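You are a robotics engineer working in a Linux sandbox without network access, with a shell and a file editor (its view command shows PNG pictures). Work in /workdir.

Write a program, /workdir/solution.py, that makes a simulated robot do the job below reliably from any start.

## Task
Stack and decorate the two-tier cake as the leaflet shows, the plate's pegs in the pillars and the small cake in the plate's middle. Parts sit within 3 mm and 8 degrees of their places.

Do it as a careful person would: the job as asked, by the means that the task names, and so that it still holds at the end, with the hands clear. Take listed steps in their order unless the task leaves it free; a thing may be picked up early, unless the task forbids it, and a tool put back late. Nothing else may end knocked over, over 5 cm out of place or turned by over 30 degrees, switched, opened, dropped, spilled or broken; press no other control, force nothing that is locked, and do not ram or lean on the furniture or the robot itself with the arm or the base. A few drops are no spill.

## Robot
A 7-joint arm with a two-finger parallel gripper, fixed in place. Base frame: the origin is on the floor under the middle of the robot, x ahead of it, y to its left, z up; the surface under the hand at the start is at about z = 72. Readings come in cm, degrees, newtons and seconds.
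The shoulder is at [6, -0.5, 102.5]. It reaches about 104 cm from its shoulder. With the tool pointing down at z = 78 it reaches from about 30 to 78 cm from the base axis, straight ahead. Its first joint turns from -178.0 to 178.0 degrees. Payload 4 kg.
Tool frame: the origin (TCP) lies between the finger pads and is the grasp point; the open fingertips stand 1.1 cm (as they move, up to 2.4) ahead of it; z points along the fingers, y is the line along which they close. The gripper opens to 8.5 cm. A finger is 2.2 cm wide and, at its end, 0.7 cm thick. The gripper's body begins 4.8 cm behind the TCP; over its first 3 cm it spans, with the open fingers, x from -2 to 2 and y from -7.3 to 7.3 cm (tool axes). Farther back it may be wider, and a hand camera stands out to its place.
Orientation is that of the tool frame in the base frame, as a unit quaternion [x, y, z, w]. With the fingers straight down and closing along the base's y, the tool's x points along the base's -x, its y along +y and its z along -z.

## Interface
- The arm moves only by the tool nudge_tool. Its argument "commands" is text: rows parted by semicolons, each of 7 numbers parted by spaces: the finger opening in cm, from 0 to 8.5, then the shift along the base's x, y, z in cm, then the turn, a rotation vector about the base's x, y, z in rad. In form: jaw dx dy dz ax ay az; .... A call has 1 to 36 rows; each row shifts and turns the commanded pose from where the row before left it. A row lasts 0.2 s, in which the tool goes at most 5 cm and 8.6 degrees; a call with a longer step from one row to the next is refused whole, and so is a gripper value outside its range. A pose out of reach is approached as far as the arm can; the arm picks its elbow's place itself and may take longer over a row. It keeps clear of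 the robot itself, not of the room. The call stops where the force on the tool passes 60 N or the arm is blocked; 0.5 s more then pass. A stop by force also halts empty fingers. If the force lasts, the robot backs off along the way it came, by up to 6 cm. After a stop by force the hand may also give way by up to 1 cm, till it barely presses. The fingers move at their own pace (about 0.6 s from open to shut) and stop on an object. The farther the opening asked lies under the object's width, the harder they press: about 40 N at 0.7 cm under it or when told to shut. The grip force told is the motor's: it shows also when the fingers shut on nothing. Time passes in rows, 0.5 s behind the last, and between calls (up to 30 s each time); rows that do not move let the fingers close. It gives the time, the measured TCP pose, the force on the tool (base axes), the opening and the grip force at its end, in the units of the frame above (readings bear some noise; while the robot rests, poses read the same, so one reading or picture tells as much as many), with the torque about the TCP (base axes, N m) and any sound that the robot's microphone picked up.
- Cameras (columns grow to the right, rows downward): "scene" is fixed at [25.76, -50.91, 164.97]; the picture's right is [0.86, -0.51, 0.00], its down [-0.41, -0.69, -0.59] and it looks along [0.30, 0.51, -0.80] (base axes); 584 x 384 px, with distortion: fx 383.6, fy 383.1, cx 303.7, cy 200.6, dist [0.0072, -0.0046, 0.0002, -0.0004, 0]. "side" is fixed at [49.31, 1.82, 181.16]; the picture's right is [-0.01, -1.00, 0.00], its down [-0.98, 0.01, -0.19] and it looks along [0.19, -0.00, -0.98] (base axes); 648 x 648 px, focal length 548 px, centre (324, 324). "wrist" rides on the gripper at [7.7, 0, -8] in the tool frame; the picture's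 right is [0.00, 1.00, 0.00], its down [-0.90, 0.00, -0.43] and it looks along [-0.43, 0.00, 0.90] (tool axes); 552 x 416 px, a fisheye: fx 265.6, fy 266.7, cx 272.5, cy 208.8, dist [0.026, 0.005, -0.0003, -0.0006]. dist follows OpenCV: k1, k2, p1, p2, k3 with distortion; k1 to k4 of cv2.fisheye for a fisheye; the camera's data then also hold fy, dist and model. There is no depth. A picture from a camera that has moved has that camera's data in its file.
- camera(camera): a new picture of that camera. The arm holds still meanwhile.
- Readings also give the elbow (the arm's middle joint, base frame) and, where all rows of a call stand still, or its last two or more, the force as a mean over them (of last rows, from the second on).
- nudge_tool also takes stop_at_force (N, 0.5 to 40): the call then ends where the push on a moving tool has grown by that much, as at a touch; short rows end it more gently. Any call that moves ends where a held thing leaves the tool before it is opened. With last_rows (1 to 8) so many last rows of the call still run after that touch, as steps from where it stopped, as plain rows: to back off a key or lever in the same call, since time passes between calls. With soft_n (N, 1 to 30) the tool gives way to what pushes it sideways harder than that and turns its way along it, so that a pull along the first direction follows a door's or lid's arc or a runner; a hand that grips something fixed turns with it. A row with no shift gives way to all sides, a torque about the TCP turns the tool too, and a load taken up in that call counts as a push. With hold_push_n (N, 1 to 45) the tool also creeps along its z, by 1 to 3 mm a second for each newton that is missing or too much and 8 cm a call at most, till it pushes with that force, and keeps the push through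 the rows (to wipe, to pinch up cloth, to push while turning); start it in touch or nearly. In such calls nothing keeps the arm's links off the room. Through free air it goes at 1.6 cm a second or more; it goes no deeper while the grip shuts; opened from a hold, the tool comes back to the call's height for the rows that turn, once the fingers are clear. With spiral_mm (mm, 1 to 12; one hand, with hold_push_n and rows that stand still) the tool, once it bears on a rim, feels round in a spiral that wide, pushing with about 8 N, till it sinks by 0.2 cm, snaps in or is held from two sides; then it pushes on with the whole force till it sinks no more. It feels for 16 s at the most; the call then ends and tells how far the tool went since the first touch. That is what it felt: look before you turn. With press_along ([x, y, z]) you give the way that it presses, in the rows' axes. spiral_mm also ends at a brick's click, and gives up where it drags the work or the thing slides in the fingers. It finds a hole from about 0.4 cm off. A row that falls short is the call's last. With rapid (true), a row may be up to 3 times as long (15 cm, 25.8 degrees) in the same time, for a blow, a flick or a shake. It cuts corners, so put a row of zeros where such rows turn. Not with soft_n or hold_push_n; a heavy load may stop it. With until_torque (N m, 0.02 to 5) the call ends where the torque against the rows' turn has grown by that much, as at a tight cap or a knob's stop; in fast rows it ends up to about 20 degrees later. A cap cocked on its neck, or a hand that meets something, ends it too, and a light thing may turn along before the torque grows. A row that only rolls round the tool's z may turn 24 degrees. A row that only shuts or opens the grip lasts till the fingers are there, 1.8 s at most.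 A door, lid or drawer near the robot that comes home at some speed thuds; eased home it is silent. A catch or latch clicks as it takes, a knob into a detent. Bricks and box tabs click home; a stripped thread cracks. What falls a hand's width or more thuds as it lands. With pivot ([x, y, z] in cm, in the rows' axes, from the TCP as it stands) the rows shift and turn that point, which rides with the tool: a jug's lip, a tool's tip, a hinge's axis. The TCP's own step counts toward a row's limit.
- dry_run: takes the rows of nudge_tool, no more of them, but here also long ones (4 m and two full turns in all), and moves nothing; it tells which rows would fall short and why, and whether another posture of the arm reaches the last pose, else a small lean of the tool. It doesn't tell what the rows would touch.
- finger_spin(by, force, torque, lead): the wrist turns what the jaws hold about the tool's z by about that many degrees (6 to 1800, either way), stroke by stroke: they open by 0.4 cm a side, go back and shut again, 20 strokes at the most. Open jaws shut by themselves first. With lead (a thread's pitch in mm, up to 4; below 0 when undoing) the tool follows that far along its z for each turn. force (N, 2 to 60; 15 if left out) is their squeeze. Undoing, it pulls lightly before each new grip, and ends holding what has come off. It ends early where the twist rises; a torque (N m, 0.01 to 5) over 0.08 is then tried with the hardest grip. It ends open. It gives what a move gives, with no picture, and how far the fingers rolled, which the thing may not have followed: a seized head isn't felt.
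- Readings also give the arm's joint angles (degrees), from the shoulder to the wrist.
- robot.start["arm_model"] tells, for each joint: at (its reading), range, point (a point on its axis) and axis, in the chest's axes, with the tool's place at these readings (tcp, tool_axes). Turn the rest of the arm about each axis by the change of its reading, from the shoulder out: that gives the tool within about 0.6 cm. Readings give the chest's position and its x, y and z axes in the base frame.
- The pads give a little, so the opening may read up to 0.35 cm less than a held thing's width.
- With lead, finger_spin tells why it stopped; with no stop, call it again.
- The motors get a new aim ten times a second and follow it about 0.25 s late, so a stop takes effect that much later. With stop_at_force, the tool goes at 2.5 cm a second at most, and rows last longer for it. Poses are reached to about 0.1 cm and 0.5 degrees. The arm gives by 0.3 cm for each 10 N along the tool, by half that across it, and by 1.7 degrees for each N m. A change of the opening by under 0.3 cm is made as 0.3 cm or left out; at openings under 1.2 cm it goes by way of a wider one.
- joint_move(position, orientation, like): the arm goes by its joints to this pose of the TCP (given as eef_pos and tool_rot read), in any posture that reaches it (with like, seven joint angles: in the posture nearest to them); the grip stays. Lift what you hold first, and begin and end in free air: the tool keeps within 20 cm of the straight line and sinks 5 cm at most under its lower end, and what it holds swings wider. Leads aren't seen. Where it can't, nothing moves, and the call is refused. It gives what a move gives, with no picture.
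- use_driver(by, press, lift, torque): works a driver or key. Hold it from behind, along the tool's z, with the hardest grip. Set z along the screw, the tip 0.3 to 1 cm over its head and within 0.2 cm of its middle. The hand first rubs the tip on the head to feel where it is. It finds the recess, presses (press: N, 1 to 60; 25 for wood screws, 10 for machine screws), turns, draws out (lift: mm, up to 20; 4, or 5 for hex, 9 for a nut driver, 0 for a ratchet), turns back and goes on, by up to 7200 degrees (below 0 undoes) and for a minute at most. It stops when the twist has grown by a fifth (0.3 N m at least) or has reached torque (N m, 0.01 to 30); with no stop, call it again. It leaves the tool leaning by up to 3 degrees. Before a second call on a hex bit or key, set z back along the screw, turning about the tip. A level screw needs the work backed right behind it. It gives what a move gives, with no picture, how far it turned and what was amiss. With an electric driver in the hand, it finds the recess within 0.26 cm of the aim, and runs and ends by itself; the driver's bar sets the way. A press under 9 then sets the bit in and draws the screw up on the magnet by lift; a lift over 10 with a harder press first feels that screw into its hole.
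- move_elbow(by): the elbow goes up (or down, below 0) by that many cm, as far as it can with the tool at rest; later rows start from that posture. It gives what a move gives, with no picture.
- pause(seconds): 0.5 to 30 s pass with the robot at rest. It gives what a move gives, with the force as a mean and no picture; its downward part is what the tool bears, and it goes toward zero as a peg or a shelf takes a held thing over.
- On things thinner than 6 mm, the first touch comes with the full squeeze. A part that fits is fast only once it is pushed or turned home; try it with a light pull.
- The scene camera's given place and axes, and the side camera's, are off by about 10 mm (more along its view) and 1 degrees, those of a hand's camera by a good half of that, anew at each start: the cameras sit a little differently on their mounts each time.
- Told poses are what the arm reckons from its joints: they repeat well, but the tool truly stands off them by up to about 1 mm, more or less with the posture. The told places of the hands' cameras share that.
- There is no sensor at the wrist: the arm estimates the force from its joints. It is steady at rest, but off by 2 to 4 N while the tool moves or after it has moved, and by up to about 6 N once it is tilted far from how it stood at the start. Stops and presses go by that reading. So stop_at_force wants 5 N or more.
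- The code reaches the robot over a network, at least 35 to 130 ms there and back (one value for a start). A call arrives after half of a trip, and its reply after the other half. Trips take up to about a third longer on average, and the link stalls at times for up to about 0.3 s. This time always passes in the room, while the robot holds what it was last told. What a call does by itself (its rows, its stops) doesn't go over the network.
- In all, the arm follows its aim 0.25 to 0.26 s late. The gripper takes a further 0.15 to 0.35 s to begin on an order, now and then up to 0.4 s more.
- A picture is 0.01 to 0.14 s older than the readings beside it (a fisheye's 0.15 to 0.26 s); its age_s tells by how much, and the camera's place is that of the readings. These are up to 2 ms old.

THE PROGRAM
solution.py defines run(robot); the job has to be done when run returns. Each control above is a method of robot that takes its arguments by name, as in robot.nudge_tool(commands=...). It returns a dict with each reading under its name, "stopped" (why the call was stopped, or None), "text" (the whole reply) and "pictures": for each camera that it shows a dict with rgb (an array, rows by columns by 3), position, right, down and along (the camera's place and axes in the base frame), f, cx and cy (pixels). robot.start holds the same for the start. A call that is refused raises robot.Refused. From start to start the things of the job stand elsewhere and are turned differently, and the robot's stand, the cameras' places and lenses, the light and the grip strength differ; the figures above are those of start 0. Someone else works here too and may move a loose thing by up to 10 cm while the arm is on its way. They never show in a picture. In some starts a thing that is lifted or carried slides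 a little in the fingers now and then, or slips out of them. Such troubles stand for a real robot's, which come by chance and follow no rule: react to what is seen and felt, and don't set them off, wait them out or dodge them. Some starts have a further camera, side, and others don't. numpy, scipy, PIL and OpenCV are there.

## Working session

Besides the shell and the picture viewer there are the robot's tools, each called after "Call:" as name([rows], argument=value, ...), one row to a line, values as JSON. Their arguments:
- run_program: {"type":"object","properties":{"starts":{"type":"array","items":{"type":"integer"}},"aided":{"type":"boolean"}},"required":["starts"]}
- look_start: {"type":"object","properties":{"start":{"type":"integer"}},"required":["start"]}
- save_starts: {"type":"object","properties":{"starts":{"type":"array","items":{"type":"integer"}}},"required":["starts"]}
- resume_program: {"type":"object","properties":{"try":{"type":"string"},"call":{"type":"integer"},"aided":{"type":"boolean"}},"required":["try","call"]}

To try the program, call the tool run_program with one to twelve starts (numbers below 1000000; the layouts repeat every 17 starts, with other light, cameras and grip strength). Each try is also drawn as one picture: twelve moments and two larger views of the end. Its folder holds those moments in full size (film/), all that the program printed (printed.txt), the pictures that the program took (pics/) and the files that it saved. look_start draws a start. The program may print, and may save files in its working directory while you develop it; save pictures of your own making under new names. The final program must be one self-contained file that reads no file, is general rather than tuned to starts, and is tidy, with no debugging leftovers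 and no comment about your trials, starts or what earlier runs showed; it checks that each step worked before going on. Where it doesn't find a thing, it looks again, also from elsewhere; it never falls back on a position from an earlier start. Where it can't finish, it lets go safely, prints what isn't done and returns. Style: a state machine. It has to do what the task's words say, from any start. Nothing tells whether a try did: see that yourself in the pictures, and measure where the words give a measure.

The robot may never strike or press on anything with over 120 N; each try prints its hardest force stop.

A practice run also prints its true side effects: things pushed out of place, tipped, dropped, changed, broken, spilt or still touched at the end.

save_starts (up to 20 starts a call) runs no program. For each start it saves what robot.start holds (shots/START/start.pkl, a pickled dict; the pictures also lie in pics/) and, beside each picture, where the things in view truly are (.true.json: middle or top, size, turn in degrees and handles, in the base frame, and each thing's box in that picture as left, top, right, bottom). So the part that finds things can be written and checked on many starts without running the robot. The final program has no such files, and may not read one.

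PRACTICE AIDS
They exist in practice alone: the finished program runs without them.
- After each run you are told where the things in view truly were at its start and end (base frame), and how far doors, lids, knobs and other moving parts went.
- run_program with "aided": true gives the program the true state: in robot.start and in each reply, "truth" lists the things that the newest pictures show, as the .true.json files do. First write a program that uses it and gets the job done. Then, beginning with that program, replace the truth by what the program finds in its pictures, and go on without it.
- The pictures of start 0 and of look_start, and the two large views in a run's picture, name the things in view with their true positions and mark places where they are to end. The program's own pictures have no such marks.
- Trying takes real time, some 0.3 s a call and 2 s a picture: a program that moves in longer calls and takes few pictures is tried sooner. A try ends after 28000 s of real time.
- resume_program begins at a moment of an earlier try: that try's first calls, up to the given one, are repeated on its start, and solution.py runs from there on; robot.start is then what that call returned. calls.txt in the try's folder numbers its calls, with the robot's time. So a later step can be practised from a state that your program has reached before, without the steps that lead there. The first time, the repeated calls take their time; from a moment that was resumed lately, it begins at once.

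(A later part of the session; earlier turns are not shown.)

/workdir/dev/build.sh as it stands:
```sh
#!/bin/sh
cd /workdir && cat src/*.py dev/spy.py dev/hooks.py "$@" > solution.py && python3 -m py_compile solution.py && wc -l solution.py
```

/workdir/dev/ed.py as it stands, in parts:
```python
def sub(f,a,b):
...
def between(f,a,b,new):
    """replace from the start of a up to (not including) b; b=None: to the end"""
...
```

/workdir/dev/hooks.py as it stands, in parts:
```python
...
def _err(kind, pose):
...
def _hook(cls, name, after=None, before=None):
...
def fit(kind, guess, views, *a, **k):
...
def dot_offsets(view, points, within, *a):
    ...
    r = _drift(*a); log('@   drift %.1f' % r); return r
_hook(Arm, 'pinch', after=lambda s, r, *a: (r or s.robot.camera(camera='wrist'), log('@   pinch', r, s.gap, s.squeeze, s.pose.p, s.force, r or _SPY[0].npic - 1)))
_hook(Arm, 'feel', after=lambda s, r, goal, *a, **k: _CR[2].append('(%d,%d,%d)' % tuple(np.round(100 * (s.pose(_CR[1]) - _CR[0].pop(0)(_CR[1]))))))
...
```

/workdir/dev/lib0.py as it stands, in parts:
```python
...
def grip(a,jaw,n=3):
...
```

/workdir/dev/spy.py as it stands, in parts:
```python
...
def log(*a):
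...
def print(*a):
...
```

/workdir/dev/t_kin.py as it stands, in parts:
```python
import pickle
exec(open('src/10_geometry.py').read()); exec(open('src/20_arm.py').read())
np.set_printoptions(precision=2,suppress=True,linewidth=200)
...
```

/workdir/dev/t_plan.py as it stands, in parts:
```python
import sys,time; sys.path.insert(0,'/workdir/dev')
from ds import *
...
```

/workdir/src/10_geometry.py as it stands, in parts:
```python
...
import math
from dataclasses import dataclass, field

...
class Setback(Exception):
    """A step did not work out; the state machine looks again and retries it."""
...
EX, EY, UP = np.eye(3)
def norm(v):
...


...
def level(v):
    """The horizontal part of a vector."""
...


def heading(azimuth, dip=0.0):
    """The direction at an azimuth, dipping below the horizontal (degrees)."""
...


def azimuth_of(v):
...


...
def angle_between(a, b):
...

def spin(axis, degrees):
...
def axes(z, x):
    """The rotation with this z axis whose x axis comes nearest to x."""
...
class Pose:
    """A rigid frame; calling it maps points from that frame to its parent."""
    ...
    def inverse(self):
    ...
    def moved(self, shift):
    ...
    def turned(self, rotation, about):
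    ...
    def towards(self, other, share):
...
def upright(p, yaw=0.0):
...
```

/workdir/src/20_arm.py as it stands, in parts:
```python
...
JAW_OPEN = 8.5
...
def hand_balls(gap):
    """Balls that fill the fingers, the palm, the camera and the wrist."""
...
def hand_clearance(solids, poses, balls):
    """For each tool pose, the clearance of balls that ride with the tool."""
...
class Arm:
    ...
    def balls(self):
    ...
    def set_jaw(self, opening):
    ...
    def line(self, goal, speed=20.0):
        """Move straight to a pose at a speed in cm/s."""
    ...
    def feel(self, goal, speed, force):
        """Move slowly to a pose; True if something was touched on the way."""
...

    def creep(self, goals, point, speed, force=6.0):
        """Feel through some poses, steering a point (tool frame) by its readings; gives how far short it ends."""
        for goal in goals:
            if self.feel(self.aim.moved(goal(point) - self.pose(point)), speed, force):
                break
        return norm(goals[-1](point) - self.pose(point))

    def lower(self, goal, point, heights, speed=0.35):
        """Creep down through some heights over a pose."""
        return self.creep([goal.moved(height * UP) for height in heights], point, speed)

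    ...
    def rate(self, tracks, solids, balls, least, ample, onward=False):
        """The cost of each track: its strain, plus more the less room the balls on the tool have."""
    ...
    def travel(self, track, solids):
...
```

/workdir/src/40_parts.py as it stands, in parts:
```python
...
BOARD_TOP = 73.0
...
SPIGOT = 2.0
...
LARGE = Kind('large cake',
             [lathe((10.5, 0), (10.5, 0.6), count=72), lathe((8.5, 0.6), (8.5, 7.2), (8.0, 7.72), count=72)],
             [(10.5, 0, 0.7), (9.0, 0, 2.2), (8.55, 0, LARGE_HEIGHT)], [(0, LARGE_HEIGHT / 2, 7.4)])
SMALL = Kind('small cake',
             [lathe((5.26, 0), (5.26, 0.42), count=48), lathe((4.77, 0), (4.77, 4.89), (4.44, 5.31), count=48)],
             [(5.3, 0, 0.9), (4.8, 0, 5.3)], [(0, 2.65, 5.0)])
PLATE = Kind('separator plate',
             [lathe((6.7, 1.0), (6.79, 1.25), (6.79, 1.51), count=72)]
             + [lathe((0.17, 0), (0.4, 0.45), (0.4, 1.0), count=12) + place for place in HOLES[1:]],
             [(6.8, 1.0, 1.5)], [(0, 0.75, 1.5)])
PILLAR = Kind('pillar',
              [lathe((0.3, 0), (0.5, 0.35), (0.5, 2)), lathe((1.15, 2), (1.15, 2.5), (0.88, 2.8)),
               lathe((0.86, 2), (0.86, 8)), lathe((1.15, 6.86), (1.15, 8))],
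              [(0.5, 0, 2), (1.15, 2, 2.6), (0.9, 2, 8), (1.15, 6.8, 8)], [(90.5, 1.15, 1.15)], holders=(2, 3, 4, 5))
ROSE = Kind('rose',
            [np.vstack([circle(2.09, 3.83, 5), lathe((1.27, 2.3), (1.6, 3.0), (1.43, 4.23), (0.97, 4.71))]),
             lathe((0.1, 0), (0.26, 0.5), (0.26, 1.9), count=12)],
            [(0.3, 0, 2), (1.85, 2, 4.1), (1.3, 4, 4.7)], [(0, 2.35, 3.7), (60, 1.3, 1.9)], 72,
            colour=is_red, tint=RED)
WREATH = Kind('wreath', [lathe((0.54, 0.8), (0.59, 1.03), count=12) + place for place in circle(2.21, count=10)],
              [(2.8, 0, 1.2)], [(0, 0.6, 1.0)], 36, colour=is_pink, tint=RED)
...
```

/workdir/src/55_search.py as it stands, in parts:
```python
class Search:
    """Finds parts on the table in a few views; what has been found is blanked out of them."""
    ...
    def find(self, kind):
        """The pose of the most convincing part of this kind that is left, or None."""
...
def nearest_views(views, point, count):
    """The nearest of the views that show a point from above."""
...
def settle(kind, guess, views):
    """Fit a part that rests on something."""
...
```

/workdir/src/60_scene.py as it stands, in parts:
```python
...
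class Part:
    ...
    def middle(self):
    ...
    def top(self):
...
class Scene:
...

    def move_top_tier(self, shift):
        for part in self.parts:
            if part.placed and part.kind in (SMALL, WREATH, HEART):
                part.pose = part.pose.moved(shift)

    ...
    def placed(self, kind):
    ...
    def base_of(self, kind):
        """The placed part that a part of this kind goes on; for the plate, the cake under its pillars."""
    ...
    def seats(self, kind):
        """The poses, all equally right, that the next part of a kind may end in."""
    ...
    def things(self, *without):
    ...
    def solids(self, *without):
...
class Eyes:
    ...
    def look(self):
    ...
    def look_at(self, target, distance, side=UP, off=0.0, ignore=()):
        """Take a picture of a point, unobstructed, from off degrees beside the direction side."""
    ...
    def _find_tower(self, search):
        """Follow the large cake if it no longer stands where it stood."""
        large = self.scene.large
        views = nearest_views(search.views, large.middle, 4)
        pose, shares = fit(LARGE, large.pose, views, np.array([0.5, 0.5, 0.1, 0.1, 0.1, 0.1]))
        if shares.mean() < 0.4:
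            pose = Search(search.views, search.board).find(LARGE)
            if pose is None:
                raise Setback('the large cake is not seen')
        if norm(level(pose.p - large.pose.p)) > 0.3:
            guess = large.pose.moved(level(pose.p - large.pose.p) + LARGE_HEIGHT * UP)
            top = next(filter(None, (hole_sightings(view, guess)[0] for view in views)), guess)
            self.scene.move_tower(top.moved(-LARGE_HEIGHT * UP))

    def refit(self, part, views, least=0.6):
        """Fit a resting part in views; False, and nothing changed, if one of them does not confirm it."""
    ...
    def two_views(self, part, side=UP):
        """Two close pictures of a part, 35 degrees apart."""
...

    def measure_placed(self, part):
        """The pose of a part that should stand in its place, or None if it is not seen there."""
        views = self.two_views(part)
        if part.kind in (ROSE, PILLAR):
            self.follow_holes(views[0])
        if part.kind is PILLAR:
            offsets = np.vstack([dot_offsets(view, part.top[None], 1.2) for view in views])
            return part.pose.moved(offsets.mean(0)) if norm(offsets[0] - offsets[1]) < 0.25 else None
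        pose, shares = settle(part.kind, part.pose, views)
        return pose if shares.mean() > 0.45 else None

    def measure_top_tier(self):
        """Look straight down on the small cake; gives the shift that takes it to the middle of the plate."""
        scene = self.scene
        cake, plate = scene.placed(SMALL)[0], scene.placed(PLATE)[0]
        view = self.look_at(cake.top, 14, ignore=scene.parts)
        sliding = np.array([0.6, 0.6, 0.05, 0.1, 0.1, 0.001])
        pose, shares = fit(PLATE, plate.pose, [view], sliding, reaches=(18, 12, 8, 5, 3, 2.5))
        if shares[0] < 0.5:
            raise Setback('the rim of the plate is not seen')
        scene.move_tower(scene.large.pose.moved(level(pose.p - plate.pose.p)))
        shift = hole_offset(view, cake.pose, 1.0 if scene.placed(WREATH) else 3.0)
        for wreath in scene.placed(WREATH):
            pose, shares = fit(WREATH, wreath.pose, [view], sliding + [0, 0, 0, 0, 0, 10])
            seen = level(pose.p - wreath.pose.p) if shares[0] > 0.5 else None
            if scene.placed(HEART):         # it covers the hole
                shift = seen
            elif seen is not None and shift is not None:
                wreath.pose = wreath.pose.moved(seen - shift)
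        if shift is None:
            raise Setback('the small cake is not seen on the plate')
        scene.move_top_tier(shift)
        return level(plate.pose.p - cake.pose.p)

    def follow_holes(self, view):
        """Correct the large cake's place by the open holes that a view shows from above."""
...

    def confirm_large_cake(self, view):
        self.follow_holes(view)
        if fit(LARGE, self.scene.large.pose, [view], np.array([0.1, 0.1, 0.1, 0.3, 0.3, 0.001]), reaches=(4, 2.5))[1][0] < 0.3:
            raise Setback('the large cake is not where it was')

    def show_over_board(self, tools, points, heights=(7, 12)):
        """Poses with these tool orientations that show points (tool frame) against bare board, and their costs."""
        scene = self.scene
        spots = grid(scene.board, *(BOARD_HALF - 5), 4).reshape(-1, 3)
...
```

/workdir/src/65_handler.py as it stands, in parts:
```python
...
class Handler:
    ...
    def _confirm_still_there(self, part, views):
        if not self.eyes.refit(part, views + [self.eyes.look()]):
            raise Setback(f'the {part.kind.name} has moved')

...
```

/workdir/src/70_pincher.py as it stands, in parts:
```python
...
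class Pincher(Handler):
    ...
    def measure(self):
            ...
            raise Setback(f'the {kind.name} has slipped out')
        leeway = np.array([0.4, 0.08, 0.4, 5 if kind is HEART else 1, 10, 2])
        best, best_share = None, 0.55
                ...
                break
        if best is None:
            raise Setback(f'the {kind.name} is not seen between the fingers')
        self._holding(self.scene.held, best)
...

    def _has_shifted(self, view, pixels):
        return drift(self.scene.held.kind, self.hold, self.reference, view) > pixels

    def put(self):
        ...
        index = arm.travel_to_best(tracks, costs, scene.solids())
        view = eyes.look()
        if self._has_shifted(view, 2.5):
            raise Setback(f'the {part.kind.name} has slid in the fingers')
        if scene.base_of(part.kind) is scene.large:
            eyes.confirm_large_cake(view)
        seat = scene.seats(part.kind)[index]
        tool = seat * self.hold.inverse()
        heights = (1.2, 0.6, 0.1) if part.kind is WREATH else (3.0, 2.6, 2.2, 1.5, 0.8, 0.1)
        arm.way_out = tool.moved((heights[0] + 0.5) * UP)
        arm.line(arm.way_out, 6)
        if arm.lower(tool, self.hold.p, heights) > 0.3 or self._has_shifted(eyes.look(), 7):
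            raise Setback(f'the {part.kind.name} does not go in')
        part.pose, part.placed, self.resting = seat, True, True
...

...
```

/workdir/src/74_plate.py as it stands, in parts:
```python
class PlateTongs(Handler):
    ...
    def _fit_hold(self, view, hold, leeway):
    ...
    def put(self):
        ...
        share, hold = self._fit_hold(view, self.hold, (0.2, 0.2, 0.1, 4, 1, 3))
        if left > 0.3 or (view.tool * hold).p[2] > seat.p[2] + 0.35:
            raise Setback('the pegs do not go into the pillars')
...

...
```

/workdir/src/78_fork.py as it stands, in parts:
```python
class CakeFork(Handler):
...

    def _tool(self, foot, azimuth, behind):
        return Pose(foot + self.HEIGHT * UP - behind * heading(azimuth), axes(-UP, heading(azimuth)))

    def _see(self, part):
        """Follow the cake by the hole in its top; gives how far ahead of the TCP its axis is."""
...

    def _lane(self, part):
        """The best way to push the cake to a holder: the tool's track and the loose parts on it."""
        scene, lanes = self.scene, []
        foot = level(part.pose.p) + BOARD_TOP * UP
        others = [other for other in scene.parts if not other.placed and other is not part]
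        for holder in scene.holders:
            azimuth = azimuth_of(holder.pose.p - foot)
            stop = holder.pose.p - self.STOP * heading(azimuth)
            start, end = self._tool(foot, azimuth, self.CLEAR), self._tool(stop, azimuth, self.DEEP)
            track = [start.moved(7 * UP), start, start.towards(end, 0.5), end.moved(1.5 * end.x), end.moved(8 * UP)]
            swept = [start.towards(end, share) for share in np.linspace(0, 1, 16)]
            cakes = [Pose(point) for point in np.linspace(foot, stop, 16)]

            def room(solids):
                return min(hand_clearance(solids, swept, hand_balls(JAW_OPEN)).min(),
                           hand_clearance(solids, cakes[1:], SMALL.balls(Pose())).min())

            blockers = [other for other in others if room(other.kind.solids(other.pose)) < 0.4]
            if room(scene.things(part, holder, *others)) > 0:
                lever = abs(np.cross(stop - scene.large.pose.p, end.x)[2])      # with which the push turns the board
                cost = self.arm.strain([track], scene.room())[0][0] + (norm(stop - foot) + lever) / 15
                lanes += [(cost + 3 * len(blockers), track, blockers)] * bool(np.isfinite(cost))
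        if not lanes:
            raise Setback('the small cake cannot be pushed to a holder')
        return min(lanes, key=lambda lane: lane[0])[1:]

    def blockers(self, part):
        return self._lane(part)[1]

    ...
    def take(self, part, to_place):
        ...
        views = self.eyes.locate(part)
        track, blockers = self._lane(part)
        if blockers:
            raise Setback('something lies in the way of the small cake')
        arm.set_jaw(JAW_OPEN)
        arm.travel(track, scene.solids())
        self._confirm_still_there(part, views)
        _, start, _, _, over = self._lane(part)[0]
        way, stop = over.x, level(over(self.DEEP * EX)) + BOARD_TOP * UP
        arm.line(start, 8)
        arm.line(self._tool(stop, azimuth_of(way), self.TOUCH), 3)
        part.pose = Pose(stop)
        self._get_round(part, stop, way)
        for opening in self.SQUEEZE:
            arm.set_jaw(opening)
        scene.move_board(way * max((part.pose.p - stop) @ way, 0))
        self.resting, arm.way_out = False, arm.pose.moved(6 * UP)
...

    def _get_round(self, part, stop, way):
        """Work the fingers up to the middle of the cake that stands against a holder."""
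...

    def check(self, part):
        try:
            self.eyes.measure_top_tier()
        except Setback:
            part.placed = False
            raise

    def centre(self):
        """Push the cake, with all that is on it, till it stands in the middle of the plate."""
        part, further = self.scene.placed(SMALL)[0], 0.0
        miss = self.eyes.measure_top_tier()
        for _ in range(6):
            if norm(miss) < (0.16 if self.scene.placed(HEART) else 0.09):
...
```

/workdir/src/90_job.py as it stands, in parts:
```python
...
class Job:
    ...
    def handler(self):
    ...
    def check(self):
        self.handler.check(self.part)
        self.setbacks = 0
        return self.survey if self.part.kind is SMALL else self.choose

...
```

View /workdir/v/m.png

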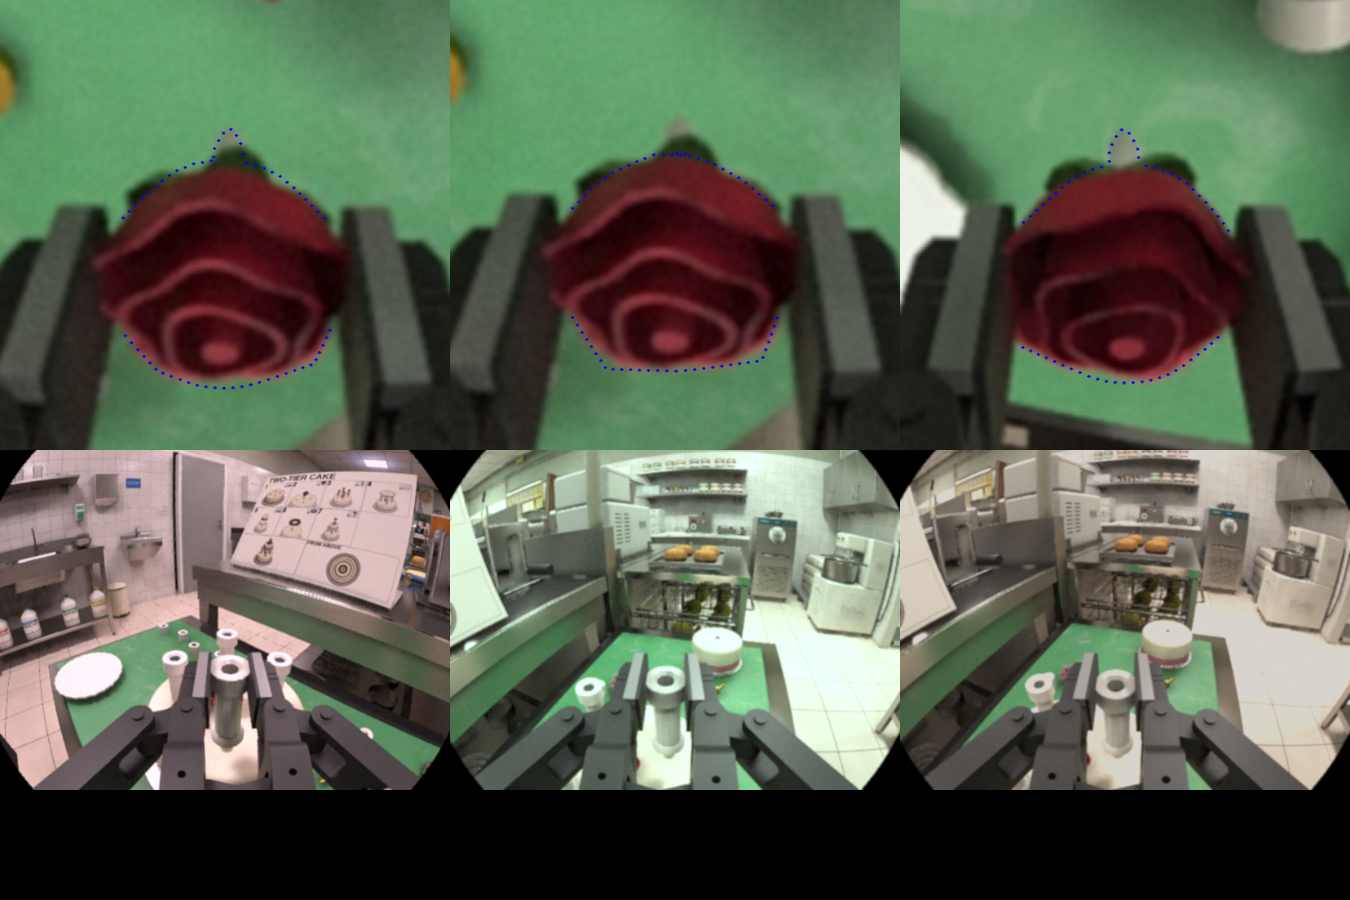

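```bash
cd /workdir && cat > /tmp/e.py <<'E'
import sys; sys.path.insert(0,'/workdir/dev')
from ed import *
sub('src/10_geometry.py','from dataclasses import dataclass, field','from dataclasses import dataclass, field, replace')
# ---- lanes
f='src/78_fork.py'
between(f,'    def _tool(self','    def _see(','''    def _tool(self, foot, azimuth, behind, lean=0):
        return Pose(foot + self.HEIGHT * UP - behind * heading(azimuth),
                    axes(heading(azimuth, 90 + lean), heading(azimuth)))

''')
between(f,'    def _lane(self','    def blockers(','''    def _lane(self, part):
        """The best way to push the cake to a holder: the tool's track and the loose parts on it."""
        scene, lanes, hand = self.scene, [], hand_balls(JAW_OPEN)
        foot = level(part.middle) + BOARD_TOP * UP
        others = [other for other in scene.parts if not other.placed and other is not part]
        for holder, lean in itertools.product(scene.holders, (0, 12, 24, 33)):
            azimuth = azimuth_of(holder.pose.p - foot)
            stop = holder.pose.p - self.STOP * heading(azimuth)
            start, end = self._tool(foot, azimuth, self.CLEAR, lean), self._tool(stop, azimuth, self.DEEP)
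            touch = self._tool(stop, azimuth, self.TOUCH)
            track = [start.moved(7 * UP), start, touch, end.moved(1.5 * end.x), end.moved(8 * UP)]
            swept = [start.towards(touch, share) for share in np.linspace(0, 1, 16)] + [end]
            cakes = [Pose(point) for point in np.linspace(foot, stop, 16)]

            def room(solids):
                return min(hand_clearance(solids, swept, hand).min(),
                           hand_clearance(solids, cakes[1:], SMALL.balls(Pose())).min())

            if room(scene.things(part, holder, *others)) > 0:
                blockers = [other for other in others if room(other.kind.solids(other.pose)) < 0.4]
                lever = abs(np.cross(stop - scene.large.pose.p, end.x)[2])      # with which the push turns the board
                cost = self.arm.rate([track], scene.room(), hand, 0.1, 1.2)[0] + (norm(stop - foot) + lever + lean) / 15
                lanes += [(cost + 3 * len(blockers), track, blockers)] * bool(np.isfinite(cost))
        if not lanes:
            raise Setback('the small cake cannot be pushed to a holder')
        return min(lanes, key=lambda lane: lane[0])[1:]

''')
between(f,'''        track, blockers = self._lane(part)
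        if blockers:''','        for opening in self.SQUEEZE:\n','''        track, blockers = self._lane(part)
        if blockers:
            raise Setback('something lies in the way of the small cake')
        arm.set_jaw(JAW_OPEN)
        arm.travel(track, scene.solids())
        self._confirm_still_there(part, views)
        _, start, touch, *_ = track
        way, stop = touch.x, level(touch(self.TOUCH * EX)) + BOARD_TOP * UP
        arm.line(start.moved(3.5 * UP), 8)
        if arm.feel(start, 2.5, 8):
            raise Setback('the hand met something beside the small cake')
        arm.line(touch, 3)
        part.pose = Pose(stop)
        self._get_round(part, stop, way)
''')
sub('src/65_handler.py','''        if not self.eyes.refit(part, views + [self.eyes.look()]):
            raise''','''        before = part.middle
        if not self.eyes.refit(part, views + [self.eyes.look()]) or norm(part.middle - before) > 0.6:
            raise''')
between('src/65_handler.py','    def check(self',None,'''    def check(self, part):
        """Whether a part that has just been put sits in its place; if not, it counts as loose again."""
        seat, pose = part.middle, self.eyes.measure_placed(part)
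        if pose is None:
            part.placed = False
            raise Setback(f'the {part.kind.name} is not seen in its place')
        miss = part.kind.middle(pose) - seat
        part.placed = (norm(level(miss)) < (0.22 if part.kind is WREATH else 0.5) and abs(miss[2]) < 0.4
                       and angle_between(pose.z, UP) < 9)
        part.pose = part.pose.moved(level(miss)) if part.placed else pose
        return part.placed
''')
sub('src/78_fork.py','''            part.placed = False
            raise
''','''            part.placed = False
            raise
        return True
''')
sub('src/90_job.py','''        self.handler.check(self.part)
        self.setbacks = 0
''','''        if not self.handler.check(self.part):
            print(f'Setback: the {self.part.kind.name} does not sit in its place.')
            self.setbacks += 3
            return self.choose
        self.setbacks = 0
''')
# ---- tower
f='src/60_scene.py'
sub(f,'''    def move_top_tier(self''','''    def tower(self):
        """The large cake with the wide parts on it, as one kind of part."""
        local = self.large.pose.inverse()
        return replace(LARGE, pieces=[(local * part.pose)(piece) for kind in (LARGE, PLATE, SMALL)
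                                      for part in self.placed(kind) for piece in kind.pieces[:2 - (kind is PLATE)]])

    def move_top_tier(self''')
between(f,'''        large = self.scene.large
        views = nearest_views(search''','''        if norm(level(pose.p - large.pose.p)) > 0.3''','''        large = self.scene.large
        views = nearest_views(search.views, large.middle, 4)
        pose, shares = fit(self.scene.tower(), large.pose, views, np.array([0.5, 0.5, 0.1, 0.1, 0.1, 0.1]))
        if shares.mean() < 0.4:
            pose = Search(search.views, search.board).find(LARGE) or large.pose
''')
between(f,'    def measure_placed(self','    def measure_top_tier','''    def measure_placed(self, part):
        """The pose of a part that should stand in its place, or None if it is not seen there."""
        for side in (UP, heading(120, -60), heading(240, -60)):
            views = self.two_views(part, side)
            if part.kind in (ROSE, PILLAR):
                self.follow_holes(views[0])
            if part.kind is PILLAR:
                offsets = np.vstack([dot_offsets(view, part.top[None], 1.2) for view in views])
                if norm(offsets[0] - offsets[1]) < 0.25:
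                    return part.pose.moved(offsets.mean(0))
            else:
                pose, shares = settle(part.kind, part.pose, views)
                if shares.mean() > 0.45:
                    return pose
        return None

''')
between(f,'    def confirm_large_cake','    def show_over_board','''    def confirms_large_cake(self, view):
        self.follow_holes(view)
        leeway = np.array([0.1, 0.1, 0.1, 0.3, 0.3, 0.001])
        return fit(LARGE, self.scene.large.pose, [view], leeway, reaches=(4, 2.5))[1][0] > 0.33

''')
# ---- pincher
f='src/70_pincher.py'
between(f,'        leeway = np.array([0.4, 0.08','        if best is None:\n            raise Setback(f\'the {kind.name} is not seen betw','''        best = self._fit_hold(view)
''')
sub(f,'''    def _has_shifted(self''','''    def _fit_hold(self, view):
        """The hold that a view confirms, the nearer to the expected one the better; None if there is none."""
        kind, best, best_merit = self.scene.held.kind, None, 0.5
        leeway = np.array([0.4, 0.08, 0.4, 2, 10, 15 if kind is ROSE else 5 if kind.period else 0.001])
        for tilt, slide in itertools.product((0, 15, -15, 30, -30, 50, -50), (0, 0.8, -0.8)):
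            for roll in (0, 24, -24) if kind is ROSE else (0,):
                guess = self.hold.turned(spin(EY, tilt), self.hold(self.grip.height * UP))
                guess = view.tool * guess.moved(slide * guess.z) * upright((0, 0, 0), roll)
                frame = axes(guess.z, np.cross(view.tool.y, guess.z))
                pose, shares = fit(kind, guess, [view], leeway, frame, (14, 9, 5, 3, 2.5))
                hold = view.tool.inverse() * pose
                merit = shares[0] - min(angle_between(hold.z, self.hold.z) / 100, 0.15)
                if merit > best_merit:
                    best, best_merit = hold, merit
            if best_merit > 0.72:
                break
        return best

    def _has_shifted(self''')
between(f,'''        view = eyes.look()
        if self._has_shifted(view, 2.5)''','        seat = scene.seats(part.kind)[index]','''        view = eyes.look()
        if scene.base_of(part.kind) is scene.large and not eyes.confirms_large_cake(view):
            if not eyes.confirms_large_cake(eyes.look_at(scene.large.top, 20, ignore=scene.parts)):
                raise Setback('the large cake is not where it was')
            arm.travel(tracks[index], scene.solids())
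            view = eyes.look()
        if self._has_shifted(view, 2.5):
            raise Setback(f'the {part.kind.name} has slid in the fingers')
''')
sub(f,'''        if arm.lower(tool, self.hold.p, heights) > 0.3 or self._has_shifted(eyes.look(), 7):
''','''        left = arm.lower(tool, self.hold.p, heights)
        if 0.25 < left < SPIGOT - 0.5 and part.kind is not WREATH and not self._has_shifted(eyes.look(), 4):
            left = arm.lower(tool, self.hold.p, (left / 2, 0.1), force=12)      # the spigot is in, but rubs
        if self._has_shifted(eyes.look(), 7) or left > 0.3:
''')
sub('src/20_arm.py','''heights, speed=0.35):''','''heights, speed=0.35, force=6.0):''')
sub('src/20_arm.py','''for height in heights], point, speed)''','''for height in heights], point, speed, force)''')
sub('src/20_arm.py','''point, speed, force=6.0):
        """Feel through''','''point, speed, force):
        """Feel through''')
sub('src/74_plate.py','> seat.p[2] + 0.35','> seat.p[2] + 0.5')
sub('dev/hooks.py',"_hook(Arm, 'pinch'","""def _at_stop(s, r, view, px):
    if px == 7: log('@   in hand', _err(s.scene.held.kind, s.arm.pose * s.hold), 'seat', s.scene.seats(s.scene.held.kind)[0].p)
_hook(Pincher, '_has_shifted', after=_at_stop)
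_hook(Pincher, '_fit_hold', before=lambda s, v: _QUIET.__setitem__(0, 1), after=lambda s, r, v: (_QUIET.__setitem__(0, 0), r and fit(s.scene.held.kind, v.tool * r, [v], np.full(6, 1e-4), reaches=(2.5,))))
_hook(Arm, 'pinch'""")
E
python3 /tmp/e.py; sh dev/build.sh; cat dev/t_plan.py dev/t_plan2.py
```

```text
2252 solution.py
import sys,time; sys.path.insert(0,'/workdir/dev')
from ds import *
L=lib(); globals().update({k:v for k,v in L.items() if not k.startswith('__')})
class R: pass
def world(i):
    f=f'/workdir/dev/world{i}.pkl'
    if not os.path.exists(f):
        cam,V=calviews(L,i); W=[v for v in V if v.name=='survey']; b=fit_board(find_board(V[0]),W); out=[]
        seen=set()
        for v in V:
            if v.name in KN:
                t=nearest_truth(v,v.name); key=(t['name'],tuple(np.round(t['centre'])))
                if key in seen or (t['name']!='cake pillar' and t['name'] in [s[0] for s in seen]): continue
                seen.add(key); k=L[KN[t['name']]]; vs=[w for w in V if w.name==v.name and nearest_truth(w,w.name)['centre']==t['centre']]
                gs=[truepose(L,t)]+([truepose(L,{**t,'yaw':t['yaw']+180})] if t['tilt']>45 else [])
                p,sh=max((settle(k,g,vs) for g in gs),key=lambda r:r[1].mean()); out.append((KN[t['name']],p.p,p.R))
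        t=[t for v in V for t in truth(v,'large iced cake')][-1]
        st=tr.load(RUNS[i]+'/trace.pkl')[0][2]; st['pictures']={}
        pickle.dump((st,(b.p,b.R),t,out),open(f,'wb'))
    st,b,t,out=pickle.load(open(f,'rb')); r=R(); r.start=st
    job=Job(r); s=job.scene; s.set_board(Pose(*b)); s.unseen=[]
    s.large=Part(LARGE,upright([*t['centre'][:2],73],t['yaw']),True); s.parts=[s.large]+[Part(L[k],Pose(p,Rm)) for k,p,Rm in out]
    return job
def turned_seats(place, yaws): return [upright(place, y) for y in yaws]
def show(p): return 'NONE' if p is None else f'[g{p.grip.height} a{p.grip.slant} o{p.opening:.1f} c{p.cost:.1f}]'
if __name__=='__main__':
  for i in eval(sys.argv[1]):
    job=world(i); s=job.scene; P=job.pincher; t0=time.time(); out=f'{i} yaw {azimuth_of(s.large.pose.x):.0f} '
    ys=range(0,360,15); r=s.loose(ROSE)[0]; seats=turned_seats(s.holes()[0]-2*UP,ys); out+='rose'+show(P.plan(r,seats)); r.pose,r.placed=seats[0],True
    for _ in range(len(s.loose(PILLAR))):
        hole=max((h for h in s.holes()[1:] if s.is_free(h)),key=norm); seats=turned_seats(hole-2*UP,ys)
        pl,part=min([(P.plan(p,seats),p) for p in s.loose(PILLAR)],key=lambda e:e[0].cost if e[0] else 99)
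        out+=' '+show(pl); part.pose,part.placed=seats[0],True
    c=s.large.pose.p
    for k,z in((PLATE,12.72),(SMALL,14.22)): p=s.loose(k)[0]; p.pose,p.placed=Pose(c+z*UP),True
    w=s.loose(WREATH)[0]; seats=turned_seats(c+19.52*UP,ys); out+=' wr'+show(P.plan(w,seats)); w.pose,w.placed=seats[0],True
    h=s.loose(HEART)[0]; a=azimuth_of(s.large.pose.x)
    out+=' heart'+show(P.plan(h,turned_seats(c+17.52*UP,a+np.array([90,270]))))+show(P.plan(h,turned_seats(c+17.52*UP,a+np.array([0,180]))))
    print(out,'%.0fs'%(time.time()-t0),flush=True)
import sys; sys.path.insert(0,'/workdir/dev')
from t_plan import *
def stage(job,upto):
    s=job.scene
    for k in Job.ORDER:
        if k is upto: return
        while s.loose(k):
            p=s.loose(k)[0]; p.pose=s.seats(k)[0]; p.placed=True
if __name__=='__main__':
  for i in eval(sys.argv[1]):
    job=world(i); s=job.scene; arm=job.arm; t0=time.time()
    while len(s.loose(PILLAR))<4: s.parts.append(Part(PILLAR,Pose()))
    stage(job,PLATE); H=job.handlers[PLATE]; part=s.loose(PLATE)[0]
    ways=list(itertools.product(range(0,360,10),(1,-1))); tracks=[H._track(part,*w) for w in ways]
    costs=arm.rate(tracks,s.things(part),hand_balls(1.4),0.3,1.5); ok=np.flatnonzero(np.isfinite(costs)); out=f'{i} n{len(ok)} '
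    tot={j:costs[j]+H._prospect(part,tracks[j]) for j in ok}; j=min(tot,key=tot.get); out+=f'first {ways[j]} {costs[j]:.1f} {tot[j]:.1f} {time.time()-t0:.0f}s known:'
    for y in range(0,90,30):
        H.yaw=y; tot={j:costs[j]+H._prospect(part,tracks[j]) for j in ok}; j=min(tot,key=tot.get); out+=f' {ways[j]}{tot[j]:.1f}'
    stage(job,SMALL)
    try:
        tr_,bl=job.handlers[SMALL]._lane(s.loose(SMALL)[0]); out+=f' | lane az {azimuth_of(tr_[0].x):.0f} len {norm(tr_[1].p-tr_[3].p):.0f} {[b.kind.name for b in bl]}'
    except Setback as e: out+=' | '+str(e)
    print(out,flush=True)
```

```bash
cd /workdir && ls && wc -l src/*.py && cat dev/build.sh && cat dev/t_plan2.py
```

```text
__pycache__
dev
pics
runs
shots
solution.py
src
start0
v
   140 src/10_geometry.py
   331 src/20_arm.py
   116 src/30_camera.py
   123 src/40_parts.py
   123 src/50_sight.py
   175 src/55_search.py
    62 src/58_calibration.py
   310 src/60_scene.py
    46 src/65_handler.py
   233 src/70_pincher.py
   139 src/74_plate.py
   200 src/78_fork.py
   142 src/90_job.py
  2140 total
#!/bin/sh
cd /workdir && cat src/*.py dev/spy.py dev/hooks.py "$@" > solution.py && python3 -m py_compile solution.py && wc -l solution.py
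import sys; sys.path.insert(0,'/workdir/dev')
from t_plan import *
def stage(job,upto):
    s=job.scene
    for k in Job.ORDER:
        if k is upto: return
        while s.loose(k):
            p=s.loose(k)[0]; p.pose=s.seats(k)[0]; p.placed=True
if __name__=='__main__':
  for i in eval(sys.argv[1]):
    job=world(i); s=job.scene; arm=job.arm; t0=time.time()
    while len(s.loose(PILLAR))<4: s.parts.append(Part(PILLAR,Pose()))
    stage(job,PLATE); H=job.handlers[PLATE]; part=s.loose(PLATE)[0]
    ways=list(itertools.product(range(0,360,10),(1,-1))); tracks=[H._track(part,*w) for w in ways]
    costs=arm.rate(tracks,s.things(part),hand_balls(1.4),0.3,1.5); ok=np.flatnonzero(np.isfinite(costs)); out=f'{i} n{len(ok)} '
    tot={j:costs[j]+H._prospect(part,tracks[j]) for j in ok}; j=min(tot,key=tot.get); out+=f'first {ways[j]} {costs[j]:.1f} {tot[j]:.1f} {time.time()-t0:.0f}s known:'
    for y in range(0,90,30):
        H.yaw=y; tot={j:costs[j]+H._prospect(part,tracks[j]) for j in ok}; j=min(tot,key=tot.get); out+=f' {ways[j]}{tot[j]:.1f}'
    stage(job,SMALL)
    try:
        tr_,bl=job.handlers[SMALL]._lane(s.loose(SMALL)[0]); out+=f' | lane az {azimuth_of(tr_[0].x):.0f} len {norm(tr_[1].p-tr_[3].p):.0f} {[b.kind.name for b in bl]}'
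    except Setback as e: out+=' | '+str(e)
    print(out,flush=True)
```

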